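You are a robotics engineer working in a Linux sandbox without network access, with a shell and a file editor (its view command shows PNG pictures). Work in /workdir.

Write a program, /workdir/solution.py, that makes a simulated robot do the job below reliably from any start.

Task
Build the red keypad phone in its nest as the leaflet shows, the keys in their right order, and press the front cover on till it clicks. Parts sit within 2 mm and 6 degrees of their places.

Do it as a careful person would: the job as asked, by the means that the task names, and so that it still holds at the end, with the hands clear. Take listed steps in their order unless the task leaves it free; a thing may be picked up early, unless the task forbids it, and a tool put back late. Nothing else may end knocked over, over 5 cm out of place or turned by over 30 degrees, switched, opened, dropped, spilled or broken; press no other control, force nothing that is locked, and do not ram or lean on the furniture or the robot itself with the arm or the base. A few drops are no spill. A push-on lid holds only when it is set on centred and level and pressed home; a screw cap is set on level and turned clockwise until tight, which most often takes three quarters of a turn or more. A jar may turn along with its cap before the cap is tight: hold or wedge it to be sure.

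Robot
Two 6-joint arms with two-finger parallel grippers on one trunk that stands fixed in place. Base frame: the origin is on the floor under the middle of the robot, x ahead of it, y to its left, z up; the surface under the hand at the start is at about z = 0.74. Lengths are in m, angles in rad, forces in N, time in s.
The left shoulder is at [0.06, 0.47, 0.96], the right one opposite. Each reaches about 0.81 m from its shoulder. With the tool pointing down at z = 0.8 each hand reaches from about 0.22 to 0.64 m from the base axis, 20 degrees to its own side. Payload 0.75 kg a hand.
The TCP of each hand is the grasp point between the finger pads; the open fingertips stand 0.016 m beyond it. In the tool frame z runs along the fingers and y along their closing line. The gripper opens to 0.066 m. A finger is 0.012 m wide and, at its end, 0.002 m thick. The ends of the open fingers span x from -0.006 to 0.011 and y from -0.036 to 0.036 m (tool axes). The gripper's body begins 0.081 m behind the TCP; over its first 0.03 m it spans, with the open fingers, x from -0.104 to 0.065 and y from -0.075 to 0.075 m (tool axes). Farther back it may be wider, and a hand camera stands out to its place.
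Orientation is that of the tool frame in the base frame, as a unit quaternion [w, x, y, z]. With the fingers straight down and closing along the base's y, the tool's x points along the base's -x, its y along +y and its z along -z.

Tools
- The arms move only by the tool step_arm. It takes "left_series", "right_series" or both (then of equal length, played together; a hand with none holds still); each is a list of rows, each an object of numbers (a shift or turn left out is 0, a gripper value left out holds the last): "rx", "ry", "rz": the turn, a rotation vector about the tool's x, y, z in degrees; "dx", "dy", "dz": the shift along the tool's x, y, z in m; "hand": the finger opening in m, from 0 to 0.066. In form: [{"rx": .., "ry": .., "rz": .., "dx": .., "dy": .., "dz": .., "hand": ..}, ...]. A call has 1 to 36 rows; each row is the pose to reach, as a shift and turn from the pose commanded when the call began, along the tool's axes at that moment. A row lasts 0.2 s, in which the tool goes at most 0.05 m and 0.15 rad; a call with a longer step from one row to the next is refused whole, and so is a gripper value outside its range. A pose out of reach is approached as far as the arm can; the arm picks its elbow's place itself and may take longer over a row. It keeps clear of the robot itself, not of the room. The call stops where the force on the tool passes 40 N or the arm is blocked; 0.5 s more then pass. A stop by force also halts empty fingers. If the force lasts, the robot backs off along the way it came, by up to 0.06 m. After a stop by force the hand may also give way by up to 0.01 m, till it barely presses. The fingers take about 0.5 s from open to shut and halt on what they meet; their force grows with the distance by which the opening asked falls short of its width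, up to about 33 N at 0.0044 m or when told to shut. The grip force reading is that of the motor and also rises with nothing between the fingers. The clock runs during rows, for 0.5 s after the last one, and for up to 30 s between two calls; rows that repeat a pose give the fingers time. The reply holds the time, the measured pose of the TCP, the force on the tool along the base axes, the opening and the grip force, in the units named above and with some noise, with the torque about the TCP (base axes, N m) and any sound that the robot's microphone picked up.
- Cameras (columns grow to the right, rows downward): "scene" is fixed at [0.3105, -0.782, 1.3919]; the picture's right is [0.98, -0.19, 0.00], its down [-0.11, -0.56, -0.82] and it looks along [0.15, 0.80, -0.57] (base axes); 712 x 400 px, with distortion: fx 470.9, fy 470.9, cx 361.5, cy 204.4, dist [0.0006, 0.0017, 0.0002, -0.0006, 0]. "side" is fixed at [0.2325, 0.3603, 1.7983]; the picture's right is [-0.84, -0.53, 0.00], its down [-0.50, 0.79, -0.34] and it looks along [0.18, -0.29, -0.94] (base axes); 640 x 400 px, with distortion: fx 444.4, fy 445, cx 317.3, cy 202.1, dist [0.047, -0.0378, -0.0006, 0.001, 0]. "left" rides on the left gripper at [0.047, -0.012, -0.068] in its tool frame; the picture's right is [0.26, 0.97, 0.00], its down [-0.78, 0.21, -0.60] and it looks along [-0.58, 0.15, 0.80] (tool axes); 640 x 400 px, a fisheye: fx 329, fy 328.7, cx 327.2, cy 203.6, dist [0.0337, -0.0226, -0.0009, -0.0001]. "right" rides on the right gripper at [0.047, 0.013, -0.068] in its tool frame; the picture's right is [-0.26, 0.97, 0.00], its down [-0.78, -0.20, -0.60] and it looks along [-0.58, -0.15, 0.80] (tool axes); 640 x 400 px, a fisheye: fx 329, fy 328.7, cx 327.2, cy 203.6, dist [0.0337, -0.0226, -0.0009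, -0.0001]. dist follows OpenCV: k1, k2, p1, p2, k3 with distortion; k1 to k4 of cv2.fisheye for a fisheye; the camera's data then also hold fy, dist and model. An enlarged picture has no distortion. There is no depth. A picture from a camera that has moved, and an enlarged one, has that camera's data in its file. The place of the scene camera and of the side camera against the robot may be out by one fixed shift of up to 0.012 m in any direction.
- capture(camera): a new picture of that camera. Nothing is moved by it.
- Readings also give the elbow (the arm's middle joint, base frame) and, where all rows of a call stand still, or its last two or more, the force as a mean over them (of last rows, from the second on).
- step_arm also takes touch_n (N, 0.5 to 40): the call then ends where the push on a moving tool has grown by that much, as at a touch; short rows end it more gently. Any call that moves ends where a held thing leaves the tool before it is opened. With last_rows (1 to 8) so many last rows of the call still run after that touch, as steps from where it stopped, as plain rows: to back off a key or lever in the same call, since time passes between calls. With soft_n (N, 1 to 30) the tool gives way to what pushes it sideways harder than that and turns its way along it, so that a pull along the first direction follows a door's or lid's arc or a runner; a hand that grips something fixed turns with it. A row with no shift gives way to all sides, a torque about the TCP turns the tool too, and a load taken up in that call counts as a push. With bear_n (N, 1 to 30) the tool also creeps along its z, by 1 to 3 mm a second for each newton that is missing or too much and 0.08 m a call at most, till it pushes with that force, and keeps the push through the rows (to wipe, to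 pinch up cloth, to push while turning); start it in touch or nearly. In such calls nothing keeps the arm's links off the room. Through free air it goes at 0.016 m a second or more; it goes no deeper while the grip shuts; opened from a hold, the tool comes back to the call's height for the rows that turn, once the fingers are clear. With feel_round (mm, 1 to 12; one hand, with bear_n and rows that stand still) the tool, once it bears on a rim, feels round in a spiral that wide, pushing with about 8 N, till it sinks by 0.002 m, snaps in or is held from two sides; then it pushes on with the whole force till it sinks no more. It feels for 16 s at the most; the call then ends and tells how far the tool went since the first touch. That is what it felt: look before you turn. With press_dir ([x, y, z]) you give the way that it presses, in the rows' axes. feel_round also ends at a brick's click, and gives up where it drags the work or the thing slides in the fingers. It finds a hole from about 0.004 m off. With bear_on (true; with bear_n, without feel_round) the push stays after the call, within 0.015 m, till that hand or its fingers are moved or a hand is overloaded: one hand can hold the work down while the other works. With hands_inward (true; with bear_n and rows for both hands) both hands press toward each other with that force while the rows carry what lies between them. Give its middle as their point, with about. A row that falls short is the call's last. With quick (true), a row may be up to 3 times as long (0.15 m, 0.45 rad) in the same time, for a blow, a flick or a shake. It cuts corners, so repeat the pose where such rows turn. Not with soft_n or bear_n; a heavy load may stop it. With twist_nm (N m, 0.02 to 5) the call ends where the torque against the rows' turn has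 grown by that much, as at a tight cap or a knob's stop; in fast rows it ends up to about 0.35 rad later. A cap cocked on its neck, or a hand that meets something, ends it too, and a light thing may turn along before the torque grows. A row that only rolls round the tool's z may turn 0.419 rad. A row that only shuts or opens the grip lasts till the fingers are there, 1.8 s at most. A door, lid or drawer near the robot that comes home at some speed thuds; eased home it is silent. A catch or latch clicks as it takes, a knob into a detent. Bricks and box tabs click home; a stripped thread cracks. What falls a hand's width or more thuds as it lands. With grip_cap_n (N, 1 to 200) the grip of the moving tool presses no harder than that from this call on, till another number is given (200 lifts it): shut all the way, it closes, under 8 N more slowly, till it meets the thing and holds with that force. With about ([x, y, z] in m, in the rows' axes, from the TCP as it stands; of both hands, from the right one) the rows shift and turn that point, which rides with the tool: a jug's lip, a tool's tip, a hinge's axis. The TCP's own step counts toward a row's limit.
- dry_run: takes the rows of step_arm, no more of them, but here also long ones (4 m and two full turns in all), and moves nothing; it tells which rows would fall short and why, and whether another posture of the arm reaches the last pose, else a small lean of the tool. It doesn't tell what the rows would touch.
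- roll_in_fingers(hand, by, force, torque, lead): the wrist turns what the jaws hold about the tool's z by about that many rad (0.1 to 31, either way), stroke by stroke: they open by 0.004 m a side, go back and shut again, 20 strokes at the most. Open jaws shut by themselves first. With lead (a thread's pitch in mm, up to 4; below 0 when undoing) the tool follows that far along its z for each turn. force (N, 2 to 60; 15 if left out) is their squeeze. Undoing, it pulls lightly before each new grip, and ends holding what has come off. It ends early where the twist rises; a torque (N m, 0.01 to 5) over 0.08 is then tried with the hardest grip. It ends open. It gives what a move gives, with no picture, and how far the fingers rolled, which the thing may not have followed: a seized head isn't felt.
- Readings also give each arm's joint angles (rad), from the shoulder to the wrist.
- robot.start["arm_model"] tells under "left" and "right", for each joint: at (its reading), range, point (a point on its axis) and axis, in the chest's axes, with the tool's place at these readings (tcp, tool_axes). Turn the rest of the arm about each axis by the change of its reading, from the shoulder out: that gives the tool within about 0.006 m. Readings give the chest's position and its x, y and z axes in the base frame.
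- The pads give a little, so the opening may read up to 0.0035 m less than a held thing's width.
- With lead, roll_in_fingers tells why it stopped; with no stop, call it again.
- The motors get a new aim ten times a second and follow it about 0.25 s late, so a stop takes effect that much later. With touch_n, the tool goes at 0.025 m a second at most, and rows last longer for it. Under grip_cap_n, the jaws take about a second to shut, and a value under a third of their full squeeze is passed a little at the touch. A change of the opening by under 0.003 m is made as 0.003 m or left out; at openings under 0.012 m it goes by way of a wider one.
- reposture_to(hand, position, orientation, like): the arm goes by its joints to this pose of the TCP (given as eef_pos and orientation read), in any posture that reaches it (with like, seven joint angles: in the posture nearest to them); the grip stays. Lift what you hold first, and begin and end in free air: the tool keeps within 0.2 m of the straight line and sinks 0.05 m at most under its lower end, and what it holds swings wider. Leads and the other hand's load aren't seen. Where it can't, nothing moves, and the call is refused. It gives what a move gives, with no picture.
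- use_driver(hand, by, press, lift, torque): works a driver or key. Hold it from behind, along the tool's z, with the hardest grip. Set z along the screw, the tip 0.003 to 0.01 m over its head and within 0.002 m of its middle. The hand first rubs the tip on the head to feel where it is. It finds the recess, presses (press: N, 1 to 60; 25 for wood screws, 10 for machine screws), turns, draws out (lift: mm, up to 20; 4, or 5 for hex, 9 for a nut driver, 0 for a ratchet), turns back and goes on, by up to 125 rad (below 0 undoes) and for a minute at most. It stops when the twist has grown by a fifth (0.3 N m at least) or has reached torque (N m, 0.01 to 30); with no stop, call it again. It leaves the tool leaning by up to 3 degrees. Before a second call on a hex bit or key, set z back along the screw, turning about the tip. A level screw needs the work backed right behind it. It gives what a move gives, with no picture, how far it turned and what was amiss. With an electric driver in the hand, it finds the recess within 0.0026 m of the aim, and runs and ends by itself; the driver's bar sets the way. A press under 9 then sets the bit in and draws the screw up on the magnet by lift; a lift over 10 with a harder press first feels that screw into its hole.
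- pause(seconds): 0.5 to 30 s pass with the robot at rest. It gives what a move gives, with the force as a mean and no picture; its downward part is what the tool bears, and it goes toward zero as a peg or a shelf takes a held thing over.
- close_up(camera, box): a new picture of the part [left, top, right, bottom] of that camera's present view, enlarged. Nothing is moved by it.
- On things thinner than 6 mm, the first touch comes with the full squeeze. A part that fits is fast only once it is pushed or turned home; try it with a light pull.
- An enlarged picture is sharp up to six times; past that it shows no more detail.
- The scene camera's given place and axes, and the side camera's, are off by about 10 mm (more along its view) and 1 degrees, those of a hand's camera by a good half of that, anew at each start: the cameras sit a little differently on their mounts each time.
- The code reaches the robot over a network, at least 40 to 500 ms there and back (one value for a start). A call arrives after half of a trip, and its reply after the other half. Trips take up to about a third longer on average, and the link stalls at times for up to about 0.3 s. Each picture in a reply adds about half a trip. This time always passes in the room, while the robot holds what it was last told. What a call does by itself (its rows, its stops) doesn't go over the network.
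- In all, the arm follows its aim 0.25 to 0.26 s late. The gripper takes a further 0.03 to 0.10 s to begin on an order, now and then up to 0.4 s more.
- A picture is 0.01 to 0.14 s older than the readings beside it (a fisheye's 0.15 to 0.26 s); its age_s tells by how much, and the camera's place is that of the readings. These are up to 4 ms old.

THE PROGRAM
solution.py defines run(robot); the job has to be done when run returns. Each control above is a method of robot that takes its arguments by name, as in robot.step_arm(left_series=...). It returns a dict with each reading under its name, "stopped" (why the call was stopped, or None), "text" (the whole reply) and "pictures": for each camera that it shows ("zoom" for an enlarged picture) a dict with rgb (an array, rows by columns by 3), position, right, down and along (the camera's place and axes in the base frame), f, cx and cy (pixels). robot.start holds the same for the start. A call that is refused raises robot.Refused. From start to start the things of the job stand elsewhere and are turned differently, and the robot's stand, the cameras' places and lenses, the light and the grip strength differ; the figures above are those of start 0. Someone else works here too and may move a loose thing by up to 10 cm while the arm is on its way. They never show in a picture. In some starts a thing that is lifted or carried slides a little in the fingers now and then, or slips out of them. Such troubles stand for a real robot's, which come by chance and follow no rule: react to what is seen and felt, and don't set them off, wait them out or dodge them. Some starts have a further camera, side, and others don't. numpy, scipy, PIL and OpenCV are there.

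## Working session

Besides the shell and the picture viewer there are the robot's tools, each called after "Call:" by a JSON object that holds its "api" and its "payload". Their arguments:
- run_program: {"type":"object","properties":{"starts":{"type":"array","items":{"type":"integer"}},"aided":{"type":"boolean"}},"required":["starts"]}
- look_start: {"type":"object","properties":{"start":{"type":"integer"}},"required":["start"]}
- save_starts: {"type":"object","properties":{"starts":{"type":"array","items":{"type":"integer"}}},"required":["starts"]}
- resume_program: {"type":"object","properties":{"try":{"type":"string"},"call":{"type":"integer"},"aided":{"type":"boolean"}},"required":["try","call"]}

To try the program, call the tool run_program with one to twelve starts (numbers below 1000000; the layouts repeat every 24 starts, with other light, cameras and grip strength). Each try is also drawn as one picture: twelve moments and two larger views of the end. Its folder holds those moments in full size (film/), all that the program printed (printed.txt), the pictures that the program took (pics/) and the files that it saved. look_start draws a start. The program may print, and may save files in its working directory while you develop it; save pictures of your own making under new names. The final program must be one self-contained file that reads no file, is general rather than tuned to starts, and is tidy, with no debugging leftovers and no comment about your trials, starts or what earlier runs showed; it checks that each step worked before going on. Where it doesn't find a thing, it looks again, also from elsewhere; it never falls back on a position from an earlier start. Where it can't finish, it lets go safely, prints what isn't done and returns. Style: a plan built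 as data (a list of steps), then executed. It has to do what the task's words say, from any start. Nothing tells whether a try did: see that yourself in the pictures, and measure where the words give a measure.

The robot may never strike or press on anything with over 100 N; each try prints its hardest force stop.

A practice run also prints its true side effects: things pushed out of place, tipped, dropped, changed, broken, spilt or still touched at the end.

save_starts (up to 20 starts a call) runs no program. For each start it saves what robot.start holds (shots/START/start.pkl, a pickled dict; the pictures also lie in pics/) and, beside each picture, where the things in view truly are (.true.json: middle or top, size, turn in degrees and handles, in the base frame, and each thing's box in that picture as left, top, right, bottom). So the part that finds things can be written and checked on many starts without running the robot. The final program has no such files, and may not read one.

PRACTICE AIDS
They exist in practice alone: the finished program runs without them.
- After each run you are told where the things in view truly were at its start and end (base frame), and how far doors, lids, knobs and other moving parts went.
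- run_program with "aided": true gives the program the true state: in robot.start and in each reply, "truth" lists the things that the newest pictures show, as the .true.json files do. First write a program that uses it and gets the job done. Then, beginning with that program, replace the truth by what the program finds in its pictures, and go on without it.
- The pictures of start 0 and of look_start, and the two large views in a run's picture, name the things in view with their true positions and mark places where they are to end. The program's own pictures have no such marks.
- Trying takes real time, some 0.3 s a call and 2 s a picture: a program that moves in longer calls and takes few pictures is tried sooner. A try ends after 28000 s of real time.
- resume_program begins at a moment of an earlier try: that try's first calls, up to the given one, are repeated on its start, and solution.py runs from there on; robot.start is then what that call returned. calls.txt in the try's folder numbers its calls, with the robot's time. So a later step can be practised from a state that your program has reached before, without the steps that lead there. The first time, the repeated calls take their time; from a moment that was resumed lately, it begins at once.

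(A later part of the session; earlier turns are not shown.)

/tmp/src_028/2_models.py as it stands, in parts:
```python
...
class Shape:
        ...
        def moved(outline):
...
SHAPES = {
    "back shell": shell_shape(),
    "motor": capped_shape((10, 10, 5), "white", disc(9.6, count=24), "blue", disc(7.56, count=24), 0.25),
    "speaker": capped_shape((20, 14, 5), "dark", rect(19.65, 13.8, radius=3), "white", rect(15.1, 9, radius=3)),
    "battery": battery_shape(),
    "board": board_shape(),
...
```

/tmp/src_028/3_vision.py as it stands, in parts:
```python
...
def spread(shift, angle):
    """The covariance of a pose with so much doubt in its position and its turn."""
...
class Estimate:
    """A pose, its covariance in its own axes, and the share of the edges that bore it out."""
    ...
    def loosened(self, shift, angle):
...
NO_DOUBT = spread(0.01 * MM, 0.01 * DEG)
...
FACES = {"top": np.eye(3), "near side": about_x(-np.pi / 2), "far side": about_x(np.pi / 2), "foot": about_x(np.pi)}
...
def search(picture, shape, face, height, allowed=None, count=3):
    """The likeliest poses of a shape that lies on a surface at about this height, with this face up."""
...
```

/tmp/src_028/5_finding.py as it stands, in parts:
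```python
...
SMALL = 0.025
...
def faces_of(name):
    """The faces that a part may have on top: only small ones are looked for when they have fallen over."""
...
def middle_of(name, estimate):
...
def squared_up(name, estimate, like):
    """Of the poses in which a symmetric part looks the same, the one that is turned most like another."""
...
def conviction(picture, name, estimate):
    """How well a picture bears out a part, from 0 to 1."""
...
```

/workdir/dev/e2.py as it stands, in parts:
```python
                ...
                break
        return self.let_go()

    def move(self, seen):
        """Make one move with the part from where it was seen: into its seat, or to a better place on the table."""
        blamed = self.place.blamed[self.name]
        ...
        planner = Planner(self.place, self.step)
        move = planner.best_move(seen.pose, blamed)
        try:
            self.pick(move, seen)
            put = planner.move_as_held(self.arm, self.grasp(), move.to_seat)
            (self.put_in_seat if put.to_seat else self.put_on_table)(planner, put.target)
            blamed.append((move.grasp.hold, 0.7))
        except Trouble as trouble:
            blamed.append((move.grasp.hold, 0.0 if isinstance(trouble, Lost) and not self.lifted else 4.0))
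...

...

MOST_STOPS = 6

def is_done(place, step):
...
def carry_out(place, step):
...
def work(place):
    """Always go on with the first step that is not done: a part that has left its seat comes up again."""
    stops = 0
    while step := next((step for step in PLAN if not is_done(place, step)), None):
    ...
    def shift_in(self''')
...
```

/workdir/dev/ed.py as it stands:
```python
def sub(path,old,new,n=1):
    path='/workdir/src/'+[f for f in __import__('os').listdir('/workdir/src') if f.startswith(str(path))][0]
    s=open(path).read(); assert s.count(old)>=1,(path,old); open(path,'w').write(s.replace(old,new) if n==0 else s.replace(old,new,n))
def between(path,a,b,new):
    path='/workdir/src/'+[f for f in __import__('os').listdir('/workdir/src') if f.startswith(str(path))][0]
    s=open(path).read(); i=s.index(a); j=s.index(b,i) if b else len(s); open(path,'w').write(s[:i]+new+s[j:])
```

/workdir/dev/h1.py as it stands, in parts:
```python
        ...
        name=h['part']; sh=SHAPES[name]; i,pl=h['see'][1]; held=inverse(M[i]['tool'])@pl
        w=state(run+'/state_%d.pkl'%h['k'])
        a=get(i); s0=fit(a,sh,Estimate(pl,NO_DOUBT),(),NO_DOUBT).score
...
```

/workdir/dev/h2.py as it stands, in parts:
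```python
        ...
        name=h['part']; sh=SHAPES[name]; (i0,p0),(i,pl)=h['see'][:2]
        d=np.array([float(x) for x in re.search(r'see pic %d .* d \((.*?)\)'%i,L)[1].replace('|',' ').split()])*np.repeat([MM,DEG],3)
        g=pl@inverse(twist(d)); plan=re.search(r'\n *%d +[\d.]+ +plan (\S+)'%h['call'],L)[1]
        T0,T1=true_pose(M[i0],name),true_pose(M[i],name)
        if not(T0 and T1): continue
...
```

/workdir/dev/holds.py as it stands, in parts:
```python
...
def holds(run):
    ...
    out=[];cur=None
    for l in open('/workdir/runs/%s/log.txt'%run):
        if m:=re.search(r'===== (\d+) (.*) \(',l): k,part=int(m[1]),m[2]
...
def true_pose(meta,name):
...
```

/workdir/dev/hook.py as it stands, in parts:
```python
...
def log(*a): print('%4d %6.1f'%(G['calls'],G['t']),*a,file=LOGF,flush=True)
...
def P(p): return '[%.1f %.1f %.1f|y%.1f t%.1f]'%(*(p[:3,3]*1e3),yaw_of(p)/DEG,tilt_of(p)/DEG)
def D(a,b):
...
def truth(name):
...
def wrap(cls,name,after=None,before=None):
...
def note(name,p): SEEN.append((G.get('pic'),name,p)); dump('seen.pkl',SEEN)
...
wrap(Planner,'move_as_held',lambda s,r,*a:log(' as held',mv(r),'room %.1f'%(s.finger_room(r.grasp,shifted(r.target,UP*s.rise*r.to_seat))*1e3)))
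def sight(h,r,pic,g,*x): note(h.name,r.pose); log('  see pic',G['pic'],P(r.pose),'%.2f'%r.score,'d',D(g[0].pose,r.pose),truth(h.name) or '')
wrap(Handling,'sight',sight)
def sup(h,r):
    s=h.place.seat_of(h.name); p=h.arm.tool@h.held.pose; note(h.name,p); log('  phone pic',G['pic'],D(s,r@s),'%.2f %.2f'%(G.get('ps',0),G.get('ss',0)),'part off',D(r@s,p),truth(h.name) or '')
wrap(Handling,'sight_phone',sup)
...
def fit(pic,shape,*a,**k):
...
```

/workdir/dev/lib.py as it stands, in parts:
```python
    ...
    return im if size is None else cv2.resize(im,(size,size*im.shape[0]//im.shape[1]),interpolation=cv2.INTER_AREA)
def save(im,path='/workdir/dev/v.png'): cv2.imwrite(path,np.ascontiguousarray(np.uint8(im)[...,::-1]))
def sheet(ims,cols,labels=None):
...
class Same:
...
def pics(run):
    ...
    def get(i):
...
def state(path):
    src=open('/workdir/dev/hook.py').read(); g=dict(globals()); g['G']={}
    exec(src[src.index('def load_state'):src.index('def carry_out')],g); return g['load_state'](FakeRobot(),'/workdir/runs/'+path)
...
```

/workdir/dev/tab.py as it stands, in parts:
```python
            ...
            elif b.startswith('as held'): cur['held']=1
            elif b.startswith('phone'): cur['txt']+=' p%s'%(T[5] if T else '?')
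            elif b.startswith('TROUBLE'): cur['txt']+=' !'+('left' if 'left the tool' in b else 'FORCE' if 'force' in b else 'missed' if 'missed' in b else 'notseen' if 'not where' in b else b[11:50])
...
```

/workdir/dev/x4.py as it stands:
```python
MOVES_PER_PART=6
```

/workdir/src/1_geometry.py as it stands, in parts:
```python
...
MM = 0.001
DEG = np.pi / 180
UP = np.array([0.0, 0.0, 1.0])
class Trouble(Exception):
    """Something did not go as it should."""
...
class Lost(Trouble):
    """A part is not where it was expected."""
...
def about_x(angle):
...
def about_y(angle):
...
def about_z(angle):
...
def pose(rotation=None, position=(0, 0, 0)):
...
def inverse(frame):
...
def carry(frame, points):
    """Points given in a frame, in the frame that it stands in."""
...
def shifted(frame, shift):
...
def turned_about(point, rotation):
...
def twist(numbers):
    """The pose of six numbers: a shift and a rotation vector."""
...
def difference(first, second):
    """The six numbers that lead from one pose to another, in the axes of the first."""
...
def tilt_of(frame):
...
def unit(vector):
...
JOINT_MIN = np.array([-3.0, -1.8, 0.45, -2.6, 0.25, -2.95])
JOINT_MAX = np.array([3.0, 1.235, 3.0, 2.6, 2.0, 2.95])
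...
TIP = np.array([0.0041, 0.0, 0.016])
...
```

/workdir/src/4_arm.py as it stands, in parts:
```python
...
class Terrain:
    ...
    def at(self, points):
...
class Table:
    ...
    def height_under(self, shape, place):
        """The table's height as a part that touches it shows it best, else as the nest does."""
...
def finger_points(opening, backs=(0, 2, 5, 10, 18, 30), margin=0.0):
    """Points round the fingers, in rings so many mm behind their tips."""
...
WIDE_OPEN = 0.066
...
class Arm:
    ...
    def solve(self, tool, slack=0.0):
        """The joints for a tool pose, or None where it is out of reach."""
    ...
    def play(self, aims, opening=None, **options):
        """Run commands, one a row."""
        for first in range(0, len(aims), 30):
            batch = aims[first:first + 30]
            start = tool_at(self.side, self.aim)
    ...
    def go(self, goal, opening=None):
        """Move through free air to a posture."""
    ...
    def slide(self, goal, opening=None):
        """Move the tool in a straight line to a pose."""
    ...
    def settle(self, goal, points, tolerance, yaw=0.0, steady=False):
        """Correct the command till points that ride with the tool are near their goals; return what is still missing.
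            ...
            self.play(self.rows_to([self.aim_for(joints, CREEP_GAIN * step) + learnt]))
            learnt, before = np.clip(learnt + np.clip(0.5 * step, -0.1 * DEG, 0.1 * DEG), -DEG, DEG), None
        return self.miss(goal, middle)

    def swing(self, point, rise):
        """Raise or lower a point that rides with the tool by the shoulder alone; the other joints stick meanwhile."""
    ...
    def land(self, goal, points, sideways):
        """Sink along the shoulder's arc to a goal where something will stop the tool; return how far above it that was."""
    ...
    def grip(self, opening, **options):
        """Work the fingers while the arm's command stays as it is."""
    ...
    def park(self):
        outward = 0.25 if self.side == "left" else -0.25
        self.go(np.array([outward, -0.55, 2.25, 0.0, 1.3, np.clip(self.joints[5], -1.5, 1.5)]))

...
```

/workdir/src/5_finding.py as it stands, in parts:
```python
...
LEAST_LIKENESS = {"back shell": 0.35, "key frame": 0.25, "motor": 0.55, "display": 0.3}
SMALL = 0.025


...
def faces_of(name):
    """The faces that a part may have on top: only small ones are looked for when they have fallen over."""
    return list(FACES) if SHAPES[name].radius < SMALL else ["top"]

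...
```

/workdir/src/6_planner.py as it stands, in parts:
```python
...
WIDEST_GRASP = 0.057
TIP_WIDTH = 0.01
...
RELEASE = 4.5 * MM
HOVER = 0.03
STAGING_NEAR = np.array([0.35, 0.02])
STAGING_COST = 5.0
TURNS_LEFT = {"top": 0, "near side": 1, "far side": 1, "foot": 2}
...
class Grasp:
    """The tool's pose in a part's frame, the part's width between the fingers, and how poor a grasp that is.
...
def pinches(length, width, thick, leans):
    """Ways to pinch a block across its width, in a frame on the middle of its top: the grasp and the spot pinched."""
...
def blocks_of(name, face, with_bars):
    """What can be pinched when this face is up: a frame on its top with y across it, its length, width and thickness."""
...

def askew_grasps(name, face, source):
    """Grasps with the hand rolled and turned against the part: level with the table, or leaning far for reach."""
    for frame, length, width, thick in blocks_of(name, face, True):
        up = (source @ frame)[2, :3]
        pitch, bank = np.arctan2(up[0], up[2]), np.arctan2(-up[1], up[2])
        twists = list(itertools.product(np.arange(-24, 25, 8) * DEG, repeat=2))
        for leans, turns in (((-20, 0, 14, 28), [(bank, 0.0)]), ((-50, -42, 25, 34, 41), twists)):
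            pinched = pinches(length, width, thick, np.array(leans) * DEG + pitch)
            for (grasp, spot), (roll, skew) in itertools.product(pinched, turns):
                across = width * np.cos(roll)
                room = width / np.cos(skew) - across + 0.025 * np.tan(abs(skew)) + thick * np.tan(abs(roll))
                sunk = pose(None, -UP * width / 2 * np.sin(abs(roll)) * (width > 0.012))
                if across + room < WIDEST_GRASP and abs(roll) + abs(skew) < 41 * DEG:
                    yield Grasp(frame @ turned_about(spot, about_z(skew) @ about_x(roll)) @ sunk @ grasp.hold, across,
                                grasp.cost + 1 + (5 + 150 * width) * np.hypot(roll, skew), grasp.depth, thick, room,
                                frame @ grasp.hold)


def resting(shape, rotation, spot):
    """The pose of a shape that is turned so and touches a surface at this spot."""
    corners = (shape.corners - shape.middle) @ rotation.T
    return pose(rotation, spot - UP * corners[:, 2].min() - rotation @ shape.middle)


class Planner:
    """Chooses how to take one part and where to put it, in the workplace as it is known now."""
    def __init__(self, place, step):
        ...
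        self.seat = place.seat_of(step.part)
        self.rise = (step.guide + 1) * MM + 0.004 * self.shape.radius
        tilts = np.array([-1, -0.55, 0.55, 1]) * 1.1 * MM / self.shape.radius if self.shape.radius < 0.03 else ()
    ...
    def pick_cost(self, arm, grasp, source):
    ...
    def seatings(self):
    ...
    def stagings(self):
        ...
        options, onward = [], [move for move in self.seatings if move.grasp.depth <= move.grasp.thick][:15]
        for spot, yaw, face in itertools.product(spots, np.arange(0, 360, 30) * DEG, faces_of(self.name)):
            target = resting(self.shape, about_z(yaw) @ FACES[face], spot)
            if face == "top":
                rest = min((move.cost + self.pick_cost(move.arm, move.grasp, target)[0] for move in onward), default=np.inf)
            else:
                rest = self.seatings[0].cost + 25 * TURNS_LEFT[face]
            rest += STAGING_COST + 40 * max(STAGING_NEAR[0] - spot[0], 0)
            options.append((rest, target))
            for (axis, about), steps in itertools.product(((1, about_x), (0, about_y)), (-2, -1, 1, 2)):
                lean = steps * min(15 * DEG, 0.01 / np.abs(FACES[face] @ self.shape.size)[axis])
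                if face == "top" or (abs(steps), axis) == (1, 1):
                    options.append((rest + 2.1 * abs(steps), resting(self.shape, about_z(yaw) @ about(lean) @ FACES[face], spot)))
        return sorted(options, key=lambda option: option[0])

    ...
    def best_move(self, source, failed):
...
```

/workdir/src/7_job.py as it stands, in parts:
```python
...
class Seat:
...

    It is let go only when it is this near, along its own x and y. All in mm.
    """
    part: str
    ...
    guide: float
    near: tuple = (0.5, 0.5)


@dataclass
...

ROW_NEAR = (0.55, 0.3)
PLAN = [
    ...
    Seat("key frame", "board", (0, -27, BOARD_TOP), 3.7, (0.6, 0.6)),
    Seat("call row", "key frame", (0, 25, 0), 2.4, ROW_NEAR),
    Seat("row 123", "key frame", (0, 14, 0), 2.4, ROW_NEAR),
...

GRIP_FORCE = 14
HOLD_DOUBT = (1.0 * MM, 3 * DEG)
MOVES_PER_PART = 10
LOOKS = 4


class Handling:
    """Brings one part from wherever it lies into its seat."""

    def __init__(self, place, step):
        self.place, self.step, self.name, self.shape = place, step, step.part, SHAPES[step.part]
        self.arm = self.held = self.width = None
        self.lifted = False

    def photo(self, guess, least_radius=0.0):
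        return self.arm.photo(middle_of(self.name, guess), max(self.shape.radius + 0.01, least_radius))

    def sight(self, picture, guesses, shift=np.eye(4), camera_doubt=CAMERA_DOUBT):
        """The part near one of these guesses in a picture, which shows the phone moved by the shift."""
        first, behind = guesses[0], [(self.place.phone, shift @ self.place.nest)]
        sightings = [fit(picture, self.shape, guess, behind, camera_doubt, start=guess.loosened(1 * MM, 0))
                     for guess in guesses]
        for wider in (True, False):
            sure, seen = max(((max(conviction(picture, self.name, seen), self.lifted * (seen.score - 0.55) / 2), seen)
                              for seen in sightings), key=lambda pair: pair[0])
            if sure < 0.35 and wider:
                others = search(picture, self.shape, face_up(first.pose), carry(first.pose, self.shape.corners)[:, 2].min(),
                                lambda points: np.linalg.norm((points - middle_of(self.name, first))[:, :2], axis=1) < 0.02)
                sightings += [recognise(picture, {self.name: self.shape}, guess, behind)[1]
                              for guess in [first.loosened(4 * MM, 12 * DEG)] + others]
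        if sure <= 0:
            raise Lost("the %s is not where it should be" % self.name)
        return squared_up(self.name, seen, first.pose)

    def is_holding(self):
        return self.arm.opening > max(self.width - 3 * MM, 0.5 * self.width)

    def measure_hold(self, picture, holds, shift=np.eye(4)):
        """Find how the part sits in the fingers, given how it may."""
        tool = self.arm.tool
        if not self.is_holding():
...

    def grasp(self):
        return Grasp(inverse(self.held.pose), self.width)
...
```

```bash
cd /workdir/dev; cat > /tmp/e1.py <<'EOF'
import sys; sys.path.insert(0,'/workdir/dev')
from ed import *
# ---- arm
sub(4,'''        """Run commands, one a row."""
        for first''','''        """Run commands, one a row."""
        aims = np.clip(aims, JOINT_MIN, JOINT_MAX)
        for first''')
sub(4,'''            learnt, before = np.clip(learnt + np.clip(0.5 * step, -0.1 * DEG, 0.1 * DEG), -DEG, DEG), None
        return''','''            learnt, before = np.clip(learnt + np.clip(0.5 * step, -0.1 * DEG, 0.1 * DEG), -DEG, DEG), None
        else:
            self.aim_known = False
        return''')
sub(4,'''        outward = 0.25 if self.side == "left" else -0.25
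''','''        outward, self.aim_known = 0.25 if self.side == "left" else -0.25, False
''')
# ---- finding
sub(5,'''    """The faces that a part may have on top: only small ones are looked for when they have fallen over."""
    return list(FACES) if SHAPES[name].radius < SMALL else ["top"]''',
'''    """The faces that a part is looked for with on top: the smaller it is, the more ways it may have fallen."""
    radius = SHAPES[name].radius
    return list(FACES) if radius < SMALL else ["top", "foot"] if radius < MIDDLING else ["top"]''')
sub(5,'SMALL = 0.025\n','SMALL, MIDDLING = 0.025, 0.035\n')
# ---- planner
between(6,'def askew_grasps','def resting','''def askew_grasps(name, face, source):
    """Grasps with the hand rolled and turned against the part: level with the table, or leaning far for reach."""
    for frame, length, width, thick in blocks_of(name, face, True):
        up = (source @ frame)[2, :3]
        pitch, bank = np.arctan2(up[0], up[2]), np.arctan2(-up[1], up[2])
        most = (64 if width < 0.015 else 41) * DEG
        twists = [(roll * DEG, skew * DEG) for roll in range(-24, 25, 8) for skew in (0, 8, 16, 24, 34, 44, 54)
                  for skew in {skew, -skew} if abs(skew * DEG) < min(0.7 * np.arctan2(length, width), most - 10 * DEG)]
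        for leans, turns in (((-20, 0, 14, 28), [(bank, 0.0)]), ((-50, -42, 25, 34, 41), twists)):
            pinched = pinches(length, width, thick, np.array(leans) * DEG + pitch)
            for (grasp, spot), (roll, skew) in itertools.product(pinched, turns):
                across, slant = width * np.cos(roll), np.tan(abs(skew))
                room = width / np.cos(skew) - across + 0.025 * slant + thick * np.tan(abs(roll))
                sunk = pose(None, -UP * width / 2 * np.sin(abs(roll)) * (width > 0.012))
                inside = abs(skew) < 25 * DEG or 2 * abs(spot[0]) + TIP_WIDTH / np.cos(skew) + width * slant < length
                if inside and across + room < WIDEST_GRASP and abs(roll) + abs(skew) < most:
                    yield Grasp(frame @ turned_about(spot, about_z(skew) @ about_x(roll)) @ sunk @ grasp.hold, across,
                                grasp.cost + 1 + (5 + 150 * width) * np.hypot(roll, skew), grasp.depth, thick, room,
                                frame @ grasp.hold)


''')
sub(6,'self.rise = (step.guide + 1) * MM','self.rise = (step.guide + step.gap) * MM')
between(6,'''        for spot, yaw, face in itertools.product(spots''','''        return sorted(options''','''        for spot, yaw, face in itertools.product(spots, np.arange(0, 360, 30) * DEG, faces_of(self.name)):
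            if face == "top":
                target = resting(self.shape, about_z(yaw), spot)
                rest = min((move.cost + self.pick_cost(move.arm, move.grasp, target)[0] for move in onward), default=np.inf)
            else:
                rest = self.seatings[0].cost + 25 * TURNS_LEFT[face]
            rest += STAGING_COST + 40 * max(STAGING_NEAR[0] - spot[0], 0)
            options += [(rest + extra, resting(self.shape, about_z(yaw) @ lean @ FACES[face], spot))
                        for extra, lean in leans_onto(self.name, face)]
''')
sub(6,'''class Planner:''','''def leans_onto(name, face):
    """How a part may lean as it is let go and still come to lie with this face up, as (cost, rotation)."""
    extent, leans = np.abs(FACES[face] @ SHAPES[name].size), [(0.0, np.eye(3))]
    for (axis, about), sign in itertools.product(((1, about_x), (0, about_y)), (1, -1)):
        slight, tipping = min(15 * DEG, 0.01 / extent[axis]), np.arctan2(extent[axis], extent[2])
        if face == "top" or axis == 1:
            leans.append((2.1, about(sign * slight)))
        if face == "top":
            leans.append((4.2, about(2 * sign * slight)))
        if face == "top" and "foot" in faces_of(name):
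            leans += [(cost, about(sign * (tipping - spare * DEG))) for cost, spare in ((9, 22), (12, 12), (16, 6))]
    return leans


class Planner:''')
sub(6,'< -0.6:','< -0.35:')
# ---- job
sub(7,'''    It is let go only when it is this near, along its own x and y. All in mm.
''','''    It is let go with this gap over them, and only when it is this near along its own x and y. All in mm.
''')
sub(7,'''    near: tuple = (0.5, 0.5)
''','''    near: tuple = (0.5, 0.5)
    gap: float = 1.0
''')
sub(7,'ROW_NEAR = (0.55, 0.3)','KEY_ROW = {"guide": 2.4, "near": (0.55, 0.3), "gap": 1.6}')
sub(7,'2.4, ROW_NEAR)','**KEY_ROW)',0)
between(7,'GRIP_FORCE = 14','    def grasp(self):','''GRIP_FORCE = 14
HOLD_DOUBT = (1.0 * MM, 3 * DEG)
MOVES_PER_PART = 10
LOOKS = 4

# How far a part may have slid and turned in the fingers, and how much better that has to fit a picture.
SLIPS = ((0.01 * MM, 0.01 * DEG, 0.0), (0.5 * MM, 0.8 * DEG, 0.12), (1.5 * MM, 3 * DEG, 0.2), (4 * MM, 12 * DEG, 0.3))
SWINGS = np.array([-50, -25, 25, 50]) * DEG
SURE_HOLD, FAIR_HOLD, UNKNOWN_HOLD = 0.5, 0.35, 0.15


class Handling:
    """Brings one part from wherever it lies into its seat."""

    def __init__(self, place, step):
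        self.place, self.step, self.name, self.shape = place, step, step.part, SHAPES[step.part]
        self.arm = self.held = self.width = None
        self.lifted = False

    def photo(self, guess, least_radius=0.0):
        return self.arm.photo(middle_of(self.name, guess), max(self.shape.radius + 0.01, least_radius))

    def sight(self, guess):
        """The part near a guess, in a new picture."""
        picture, behind = self.photo(guess), [(self.place.phone, self.place.nest)]

        def sureness(seen):
            return max(conviction(picture, self.name, seen), (seen.score - 0.55) / 2)

        seen = fit(picture, self.shape, guess, behind, start=guess.loosened(1 * MM, 0))
        if sureness(seen) < 0.35:
            wider = guess.loosened(4 * MM, 12 * DEG)
            other = fit(picture, self.shape, wider, behind)
            seen = other if sureness(other) > max(1.3 * sureness(seen), 0) else seen
        if sureness(seen) <= 0:
            raise Lost("the %s is not where it was" % self.name)
        return squared_up(self.name, seen, guess.pose)

    def is_holding(self):
        return self.arm.opening > max(self.width - 3 * MM, 0.5 * self.width)

    def note_hold(self, held):
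        self.held, self.arm.load = held, carry(held.pose, self.shape.corners)

    def measure_hold(self, picture, holds, slips, shift=np.eye(4)):
        """Find which of these poses the part has in the tool's frame, or how it has slipped from one."""
        if not self.is_holding():
            raise Lost("the %s is not in the fingers" % self.name)
        tool, behind = self.arm.tool, [(self.place.phone, shift @ self.place.nest)]

        def account(hold, slide, roll, handicap):
            guess = Estimate(tool @ hold, spread(slide, roll))
            start = guess.loosened(min(3 * slide, 1.5 * MM), min(3 * roll, 2 * DEG))
            seen = squared_up(self.name, fit(picture, self.shape, guess, behind, NO_DOUBT, start=start), guess.pose)
            risen = (middle_of(self.name, seen) - middle_of(self.name, guess))[2]
            return seen.score - handicap - 0.12 * max(risen / MM - 0.5, 0), seen

        accounts = [account(hold, *slip) for hold in holds for slip in slips]
        if max(seen.score for _, seen in accounts) < SURE_HOLD:
            accounts += [account(turned_about(TIP, about_y(angle)) @ holds[-1], *slips[-1]) for angle in SWINGS]
        self.note_hold(max(accounts, key=lambda pair: pair[0])[1].moved(inverse(tool)))

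    def sight_phone(self):
        """Check the hold in a new picture, and return how far the phone seems shifted there."""
        held = self.held.moved(self.arm.tool)
        picture = self.photo(held, 0.05)
        shift = self.place.shift_in(picture, self.name, held.pose)
        self.measure_hold(picture, [self.held.pose], SLIPS, shift)
        if self.held.score < UNKNOWN_HOLD:
            raise Trouble("the %s cannot be made out in the fingers" % self.name)
        return shift

    def reach_for(self, move, seen):
        """Bring the open fingers down beside the part; return its estimate and the tool pose aimed at."""
        arm, grasp = self.place.use(move.arm.side), move.grasp
        tool = seen.pose @ grasp.hold
        away = unit(UP - tool[:3, 1] * tool[2, 1])
        hover = arm.solve(shifted(tool, away * HOVER))
        arm.go(arm.solve(shifted(tool, UP * HOVER)) if hover is None else hover, WIDE_OPEN)
        seen = self.sight(seen.loosened(0.6 * MM, 0.4 * DEG))
        self.place.loose[self.name] = [seen]
        if corner_gap(self.shape, tool @ inverse(grasp.hold), seen.pose).max() > 5 * MM:
            raise Lost("the %s has moved" % self.name)
        tool, table = seen.pose @ grasp.hold, self.place.table.height_under(self.shape, seen.pose)
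        arm.slide(shifted(tool, away * 0.01), move.opening)
        tips = finger_points(move.opening, (0,))
        lowest = 0.0 if grasp.ledge else carry(tool, tips)[:, 2].min() - table
        if lowest < 0.9 * MM:
            short = arm.land(shifted(tool, -UP * lowest), tips, min(1.0 * MM, (move.opening - grasp.width) / 4))
        else:
            arm.settle(shifted(tool, away * 0.008), tips, np.array([1.3, 1.3, 2.8]) * MM)
            arm.slide(shifted(tool, away * 0.5 * MM))
            short = -arm.settle(tool, tips, np.array([1.0, 1.0, 0.65]) * MM)[2]
        if short > 2.8 * MM:
            raise Trouble("the fingers do not get down beside the %s" % self.name)
        return seen, tool

    def pick(self, move, seen):
        arm, grasp = self.arm, move.grasp
        seen, aimed = self.reach_for(move, seen)
        self.width = grasp.width
        arm.grip(0.0, grip_cap_n=GRIP_FORCE)
        self.width, centred = arm.opening + 0.8 * MM, carry(inverse(aimed) @ arm.tool, TIP) * (0, 1, 0)
        self.note_hold(seen.moved(shifted(inverse(arm.tool), centred)))
        if not -3.5 * MM - 0.2 * grasp.room < self.width - grasp.width < 3 * MM + grasp.room:
            raise Trouble("the fingers have missed the %s" % self.name)
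        self.lifted = True
        arm.slide(shifted(arm.tool, UP * HOVER))
        holds = [self.held.pose] + ([] if grasp.square is None else [inverse(grasp.square)])
        self.measure_hold(self.photo(self.held.moved(arm.tool)), holds, SLIPS[1:])

    def let_go(self):
        """Open the fingers a little and draw them away upward."""
        arm = self.arm
        if self.held is not None:
            self.place.loose[self.name] = [self.held.moved(arm.tool).loosened(*HOLD_DOUBT)]
        self.held, self.lifted, arm.load = None, False, np.zeros((0, 3))
        if self.width is not None:
            arm.grip(max(arm.opening, self.width) + RELEASE)
        arm.swing(TIP, 8 * MM)
        arm.slide(shifted(arm.tool, UP * HOVER))

''')
sub(7,'''                break
        self.let_go()

    def recover''','''                break
        if (np.abs((carry(goal, arm.load) - carry(arm.tool, arm.load)) @ target[:3, :3]) > 4 * tolerance).any():
            arm.slide(shifted(arm.tool, UP * HOVER))
            raise Trouble("the %s cannot be brought over its seat" % self.name)
        self.let_go()

    def recover''')
sub(7,'''        move = planner.best_move(seen.pose, blamed)
        try:
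            self.pick(move, seen)
            put = planner.move_as_held(self.arm, self.grasp(), move.to_seat)
''','''        move = planner.best_move(seen.pose, blamed)
        self.arm = move.arm
        try:
            self.pick(move, seen)
            put = planner.move_as_held(self.arm, self.grasp(), move.to_seat and self.held.score > FAIR_HOLD)
''')
sub(8,'MOST_STOPS = 6','MOST_TROUBLES = 8')
between(8,'    stops = 0','def run','''    troubles = 0
    while step := next((step for step in PLAN if not is_done(place, step)), None):
        try:
            carry_out(place, step)
        except Trouble:
            troubles += 1
            if troubles > MOST_TROUBLES:
                raise


''')
sub(8,'except Trouble as trouble:','except Exception as trouble:')
EOF
python /tmp/e1.py; grep -n "tries\|for done" ../src/4_arm.py; grep -n -A32 "===== 1 motor" ../runs/028_start8/log.txt | cut -c1-200 | head -80
```

```text
356:        joints, middle, tries = joints_at(self.side, goal), points.mean(axis=0), 45 if steady else 20
362:        for done in range(tries):
364:            off, limit = np.abs(now).max(), 1 + 1.5 * (done / tries) ** 2
28: 179  330.8 ===== 1 motor (resume at call 179)
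29- 185  341.7  inspect motor True pic 53 [495.5 285.5 751.7|y-89.9 t1.5] 0.68  cpu 1.1 T[490 282 751|y-90 t0]
30- 185  341.7  plan l>seat c5.1 w10 o20 lean40 tip[1.8 1.  5.2] tool tilt 40 [575.4 15.3 754.1|y-89.8 t0.1] cpu 2.3
31- 185  341.7  > pick
32- 188  350.2   see pic 54 [495.7 285.0 751.6|y-89.9 t1.3] 0.89 d (0.46 0.24 -0.04|-0.1 -0.3 0.0) T[490 282 751|y-90 t0]
33- 190  352.8   settle n 1 miss [-0.9  0.2 -0.7 -0.2  0.2  0.1]
34- 191  354.0   settle n 0 miss [-0.6  0.2 -0.5  0.   0.1 -0.1]
35- 192  355.8   grip 0.0 -> 8.6 F 20.2
36- 195  358.6   see pic 55 [494.9 286.1 780.7|y-89.6 t1.6] 0.77 d (0.33 -0.12 0.06|0.0 0.1 0.1) T[489 283 780|y-90 t0]
37- 195  358.6  as held l>seat c1.2 w9 o66 lean40 tip[1.4 1.1 5.1] tool tilt 40 [575.4 15.3 754.1|y-89.8 t0.1] room 2.2
38- 195  358.6  > put_in_seat
39- 196  362.4    !! step_arm stopped in row 12 (left hand): the held thing left the tool; the commanded pose is now the measured one {'stopped in row 12 (left hand)': 'the held thing left the tool; t
40- 196  362.4   TROUBLE in put_in_seat Stopped the left arm stopped: stopped in row 12 (left hand): the held thing left the tool; the commanded pose is now the measured one pic 55
41- 196  362.4  > recover
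42- 197  363.4   grip 0.0 -> 0.0 F 25.8
43- 198  364.7   grip 13.9 -> 14.0 F 0.0
44- 207  376.7  inspect motor False pic 57 [568.7 102.8 743.1|y-91.5 t1.4] 0.77  cpu 6.1 T[534 146 740|y-62 t180]
45- 216  392.6  look_round motor 1
46- 222  411.8  inspect motor True pic 62 [539.8 149.2 747.3|y-89.4 t177.3] 0.71  cpu 6.4 T[534 146 740|y-62 t180]
47- 222  411.8  plan l>far side c41.4 w10 o20 lean40 tip[ 0.  -0.9  1.8] tool tilt 35 [351.2 22.1 749.1|y-30.0 t105.0] cpu 3.9
48- 222  411.8  > pick
49- 225  426.0   TROUBLE in sight Lost the motor is not where it should be pic 63
50- 225  426.0  > recover
51- 233  441.2  inspect motor True pic 65 [540.0 148.2 746.9|y-90.4 t176.5] 0.67  cpu 7.5 T[534 146 740|y-62 t180]
52- 233  441.2  plan l>far side c41.5 w10 o20 lean40 tip[ 0.  -0.9  1.8] tool tilt 35 [351.2 22.1 749.1|y-30.0 t105.0] cpu 4.3
53- 233  441.2  > pick
54- 236  456.6   see pic 66 [538.7 148.4 747.6|y-90.6 t179.2] 0.61 d (-0.15 1.23 -0.78|-1.1 -2.8 0.3) T[534 146 740|y-62 t180]
55- 238  460.0   settle n 1 miss [-0.1  0.5 -0.1  0.3  0.   0.1]
56- 239  461.4   land short -0.5 miss [-0.1  0.4  0.5 -0.2 -0.5  0.1] q [46. 89.]
57- 240  463.1   grip 0.0 -> 9.0 F 16.1
58- 243  465.9   TROUBLE in sight Lost the motor is not where it should be pic 67
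59- 243  465.9  > recover
60- 244  467.9   grip 0.0 -> 9.0 F 16.3
```

```bash
cd /workdir/dev; export OMP_NUM_THREADS=1 OPENBLAS_NUM_THREADS=1; cat > h3.py <<'EOF'
from holds import *
class FA:
    pass
for s in sys.argv[1:]:
    run='028_start'+s; get,M=pics(run); L=open('/workdir/runs/%s/log.txt'%run).read()
    for h in holds(run):
        if len(h['see'])<2 or h['see'][0][1] is None: continue
        name=h['part']; sh=SHAPES[name]; (i0,p0),(i,pl)=h['see'][:2]
        w=state(run+'/state_%d.pkl'%h['k']); H=Handling(w,SEATS[name]); H.arm=FA(); H.is_holding=lambda:True
        plan=re.search(r'\n *%d +[\d.]+ +plan (\S+)'%h['call'],L)[1]
        if pl is None:
            if M[i]['opening']<0.002: continue
            g=shifted(p0,UP*HOVER)
        else:
            d=np.array([float(x) for x in re.search(r'see pic %d .* d \((.*?)\)'%i,L)[1].replace('|',' ').split()])*np.repeat([MM,DEG],3)
            g=pl@inverse(twist(d))
        H.arm.tool=M[i]['tool']; t=time.time(); H.measure_hold(get(i),[inverse(M[i]['tool'])@g],SLIPS[1:])
        def tl(j):
            T=true_pose(M[j],name); e=tilt_of(M[j]['tool']@H.held.pose)/DEG
            return '%.2f t%s/%.0f%s'%(H.held.score,'%.0f'%T['tilt'] if T else '?',e,'***' if T and abs(T['tilt']-e)>3.5 else '')
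        txt='%s %-8s %-6s %d %s %s'%(s,name[-8:],plan[:6],i,'(was lost)' if pl is None else '',tl(i))
        for j in h['phone']:
            p=get(j); H.arm.tool=M[j]['tool']; b=H.held.pose; shift=w.shift_in(p,name,M[j]['tool']@b); H.measure_hold(p,[b],SLIPS,shift)
            d=difference(b,H.held.pose); c=np.linalg.norm(d[:3])*1e3
            txt+=' | '+tl(j)+(' MOVED %.1f %.1f'%(c,np.linalg.norm(d[3:])/DEG) if c>0.1 else '')
        if '***' in txt or 'MOVED' in txt or 'lost' in txt or min(float(x) for x in re.findall(r' (\d\.\d\d) t',txt))<0.5: print(txt,flush=True)
EOF
(python h3.py 0 1 2 3 4 5 > /tmp/h3a.txt 2>&1 &) ; timeout 560 python h3.py 6 7 8 9 10 11 > /tmp/h3b.txt 2>&1; sleep 15; cat /tmp/h3a.txt /tmp/h3b.txt
```

```text
0 motor    l>seat 52  0.51 t5/6 | 0.90 t6/7 MOVED 0.2 0.0 | 0.90 t6/7
0 row 123  l>seat 154  0.82 t0/0 | 0.44 t1/1 | 0.49 t2/2 | 0.44 t4/4 | 0.48 t4/4
0 row 456  l>seat 168  0.69 t0/1 | 0.41 t1/1 MOVED 0.3 0.6 | 0.41 t12/12 MOVED 0.5 1.2
0 row 456  l>seat 174 (was lost) 0.53 t0/3
1 motor    l>seat 61  0.78 t14/12 | 0.85 t8/0*** | 0.84 t7/2***
1 display  r~>top 101 (was lost) 0.00 t24/23
3 ck shell l>seat 44  0.82 t0/0 | 0.78 t7/7 MOVED 2.8 7.0 | 0.72 t0/0
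3 row 123  l>seat 125  0.83 t0/0 | 0.34 t0/1 | 0.36 t8/7 | 0.36 t13/13 | 0.31 t5/9***
4 board    l>seat 88  0.84 t8/8 | 0.82 t2/2 MOVED 2.6 1.6 | 0.86 t1/1
4 display  l>seat 108  0.87 t0/1 | 0.90 t4/2 MOVED 0.5 1.3 | 0.87 t1/1
4 ey frame l>seat 116  0.80 t10/9 | 0.76 t4/4 MOVED 2.0 4.0 | 0.72 t1/1
4 call row l>seat 128  0.84 t0/2 | 0.72 t2/2 MOVED 0.7 2.9 | 0.54 t8/5 | 0.55 t12/9
4 row 123  l>seat 137  0.79 t0/0 | 0.45 t1/0 | 0.81 t1/1
4 row 456  r~>top 145  0.33 t16/2***
4 row 456  l>seat 149  0.63 t0/1 | 0.24 t1/0
4 row 456  l>seat 154  0.63 t0/1 | 0.43 t2/1 | 0.43 t1/2 | 0.43 t3/4 | 0.40 t3/4
5 row 123  l>seat 135  0.63 t0/0 | 0.39 t1/1
5 row 456  r~>far 149  0.67 t82/92***
5 row 456  l>seat 153  0.78 t90/93 | 0.53 t2/1 | 0.44 t1/2
5 row 789  l>seat 165  0.46 t0/0 | 0.58 t3/2 MOVED 0.3 0.5 | 0.44 t2/2
5 row *0#  l>seat 177  0.60 t0/1 | 0.49 t2/1 MOVED 0.3 0.3 | 0.54 t1/1
5 nt cover l>seat 189  0.72 t0/0 | 0.68 t0/0 | 0.72 t1/1 MOVED 0.2 0.4
6 motor    l>seat 53  0.81 t0/5*** | 0.80 t5/1*** | 0.82 t5/0***
6 board    l>seat 82  0.81 t5/6 | 0.88 t4/3 MOVED 2.1 4.0 | 0.88 t0/0 | 0.82 t0/0
6 call row r~>top 123  0.14 t24/29***
6 row 123  l>seat 135  0.81 t0/1 | 0.37 t1/2 | 0.35 t2/2 | 0.72 t10/10 MOVED 0.8 0.7 | 0.43 t2/1
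6 row 456  r~>top 145  0.11 t7/1***
6 row 789  r>seat 157  0.77 t0/0 | 0.31 t2/3 | 0.77 t13/14 MOVED 0.8 0.5 | 0.57 t13/14
6 row *0#  r>seat 166  0.79 t1/1 | 0.67 t0/11*** MOVED 1.3 11.5 | 0.48 t13/2*** | 0.39 t16/5*** | 0.47 t22/11***
6 nt cover r>seat 176  0.77 t0/1 | 0.67 t1/0 | 0.73 t0/1 MOVED 1.1 1.2 | 0.49 t3/1 MOVED 2.0 0.5 | 0.18 t6/5
8 motor    l>far  67 (was lost) 0.00 t179/179
9 ck shell r>seat 47  0.75 t0/0 | 0.69 t5/4 MOVED 4.3 4.5 | 0.75 t4/4 MOVED 0.3 0.6
9 display  l>seat 103  0.94 t0/1 | 0.89 t0/0 | 0.85 t2/1 | 0.92 t3/2 MOVED 0.2 2.3 | 0.81 t1/1
9 ey frame r>seat 113  0.81 t0/0 | 0.70 t4/4 MOVED 1.5 3.5 | 0.65 t0/0
9 call row l>seat 125  0.85 t0/1 | 0.74 t1/1 MOVED 0.6 0.3 | 0.66 t1/2
9 row 123  r>seat 133  0.80 t0/1 | 0.52 t3/3 | 0.49 t1/1 | 0.75 t2/3 | 0.52 t5/3
9 row 456  l>seat 151  0.77 t0/4*** | 0.50 t4/1 | 0.58 t2/5 MOVED 0.5 0.4
9 row 789  r>seat 159  0.72 t21/22 | 0.52 t3/4 | 0.49 t5/6
9 row *0#  r>seat 170  0.55 t23/23 | 0.38 t3/2 | 0.56 t13/9*** | 0.58 t12/8***
9 row *0#  l>seat 193  0.82 t0/1 | 0.44 t1/1
9 row *0#  l>seat 198  0.69 t0/1 | 0.65 t2/1 MOVED 0.4 0.5 | 0.70 t1/1 MOVED 0.4 0.6 | 0.65 t2/2 MOVED 0.5 1.0 | 0.61 t3/3 MOVED 0.4 0.6
9 call row r>near 224  0.71 t0/180***
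10 call row r>seat 130  0.74 t23/24 | 0.78 t3/3 | 0.82 t2/3 | 0.83 t4/4 MOVED 0.4 2.0 | 0.83 t2/3
10 row 123  l>seat 144  0.76 t1/1 | 0.46 t1/0 | 0.68 t1/1 | 0.67 t1/0
10 row 456  r>seat 153  0.53 t1/0 | 0.69 t2/2 | 0.74 t1/1 MOVED 0.6 1.1 | 0.61 t12/11 MOVED 2.0 11.3 | 0.81 t2/28*** MOVED 0.6 27.8
10 row 456  l>seat 161  0.71 t0/4*** | 0.54 t2/2 | 0.56 t4/3
10 row *0#  r>seat 177  0.83 t0/0 | 0.48 t0/0 | 0.81 t2/2
```

```bash
cd /workdir/dev; cat > /tmp/e2.py <<'EOF'
import sys; sys.path.insert(0,'/workdir/dev')
from ed import *
sub(7,'''            return seen.score - handicap - 0.12 * max(risen / MM - 0.5, 0), seen
''','''            turned = np.linalg.norm(difference(guess.pose, seen.pose)[3:])
            return seen.score - handicap - 0.12 * max(risen / MM - 0.5, 0) - 0.01 * turned / DEG, seen
''')
sub(7,'''            accounts += [account(turned_about(TIP, about_y(angle)) @ holds[-1], *slips[-1]) for angle in SWINGS]
''','''            accounts += [account(turned_about(TIP, about_y(angle)) @ holds[-1], *SWUNG) for angle in SWINGS]
''')
sub(7,'''SWINGS = np.array([-50, -25, 25, 50]) * DEG
''','''SWINGS, SWUNG = np.array([-50, -25, 25, 50]) * DEG, (4 * MM, 12 * DEG, 0.42)
''')
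EOF
python /tmp/e2.py
python - <<'EOF'
s=open('/workdir/dev/hook.py').read()
s=s.replace("""def sight(h,r,pic,g,*x): note(h.name,r.pose); log('  see pic',G['pic'],P(r.pose),'%.2f'%r.score,'d',D(g[0].pose,r.pose),truth(h.name) or '')
wrap(Handling,'sight',sight)
""","""def sight(h,r,g): note(h.name,r.pose); log('  see pic',G['pic'],P(r.pose),'%.2f'%r.score,'d',D(g.pose,r.pose),truth(h.name) or '')
wrap(Handling,'sight',sight)
def mh(h,r,pic,holds,slips,*x):
    p=h.arm.tool@h.held.pose; G['hd']=np.abs(difference(holds[0],h.held.pose)/np.repeat([0.1*MM,0.2*DEG],3)).max()>1 and 'MOVED'+D(holds[0],h.held.pose) or ''
    if not x: note(h.name,p); log('  see pic',G['pic'],P(p),'%.2f'%h.held.score,'d',D(holds[0],h.held.pose),truth(h.name) or '')
wrap(Handling,'measure_hold',mh)
""")
s=s.replace("""'part off',D(r@s,p),truth""","""'part off',D(r@s,p),'h%.2f'%h.held.score,G['hd'],truth""")
open('/workdir/dev/hook.py','w').write(s)
s=open('/workdir/dev/tab.py').read()
s=s.replace("""cur['txt']+=' p%s'%(T[5] if T else '?')""","""cur['txt']+=' p%s%s'%(T[5] if T else '?','M' if 'MOVED' in b else '')""")
open('/workdir/dev/tab.py','w').write(s)
EOF
export OMP_NUM_THREADS=1 OPENBLAS_NUM_THREADS=1; (python p4.py "028_start2:call row" "028_start4:row 456" > /tmp/pa.txt 2>&1 &); python p4.py "028_start6:call row,row 456" "028_start1:display,board" ; sleep 20; cat /tmp/pa.txt; cat build.sh
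```

```text
028_start6
  call row   t29 r~>top t14 c17 w9 o24 l54 tip[-1  0  4] 5s
  row 456    t 0 r~>top t0 c18 w9 o27 l33 tip[12  0  4] 4s
028_start1
  display    t23 r~>top t30 c26 w42 o52 l-65 tip[ 0 -8  2] 3s
  board      t 1 l>seat c5 w50 o60 l20 tip[  0 -51   0] 0s
028_start2
  call row   t 1 r~>top t15 c25 w9 o48 l40 tip[-1  1  6] 3s
028_start4
  row 456    t 1 r~>top t0 c23 w9 o21 l32 tip[11  0  6] 3s
#!/bin/bash
cat /workdir/src/*.py "$@" > /workdir/solution.py
```

```bash
cd /workdir/dev; ./build.sh hook.py x4.py; python -c "import ast;ast.parse(open('/workdir/solution.py').read())"
```

```text
(no output)
```

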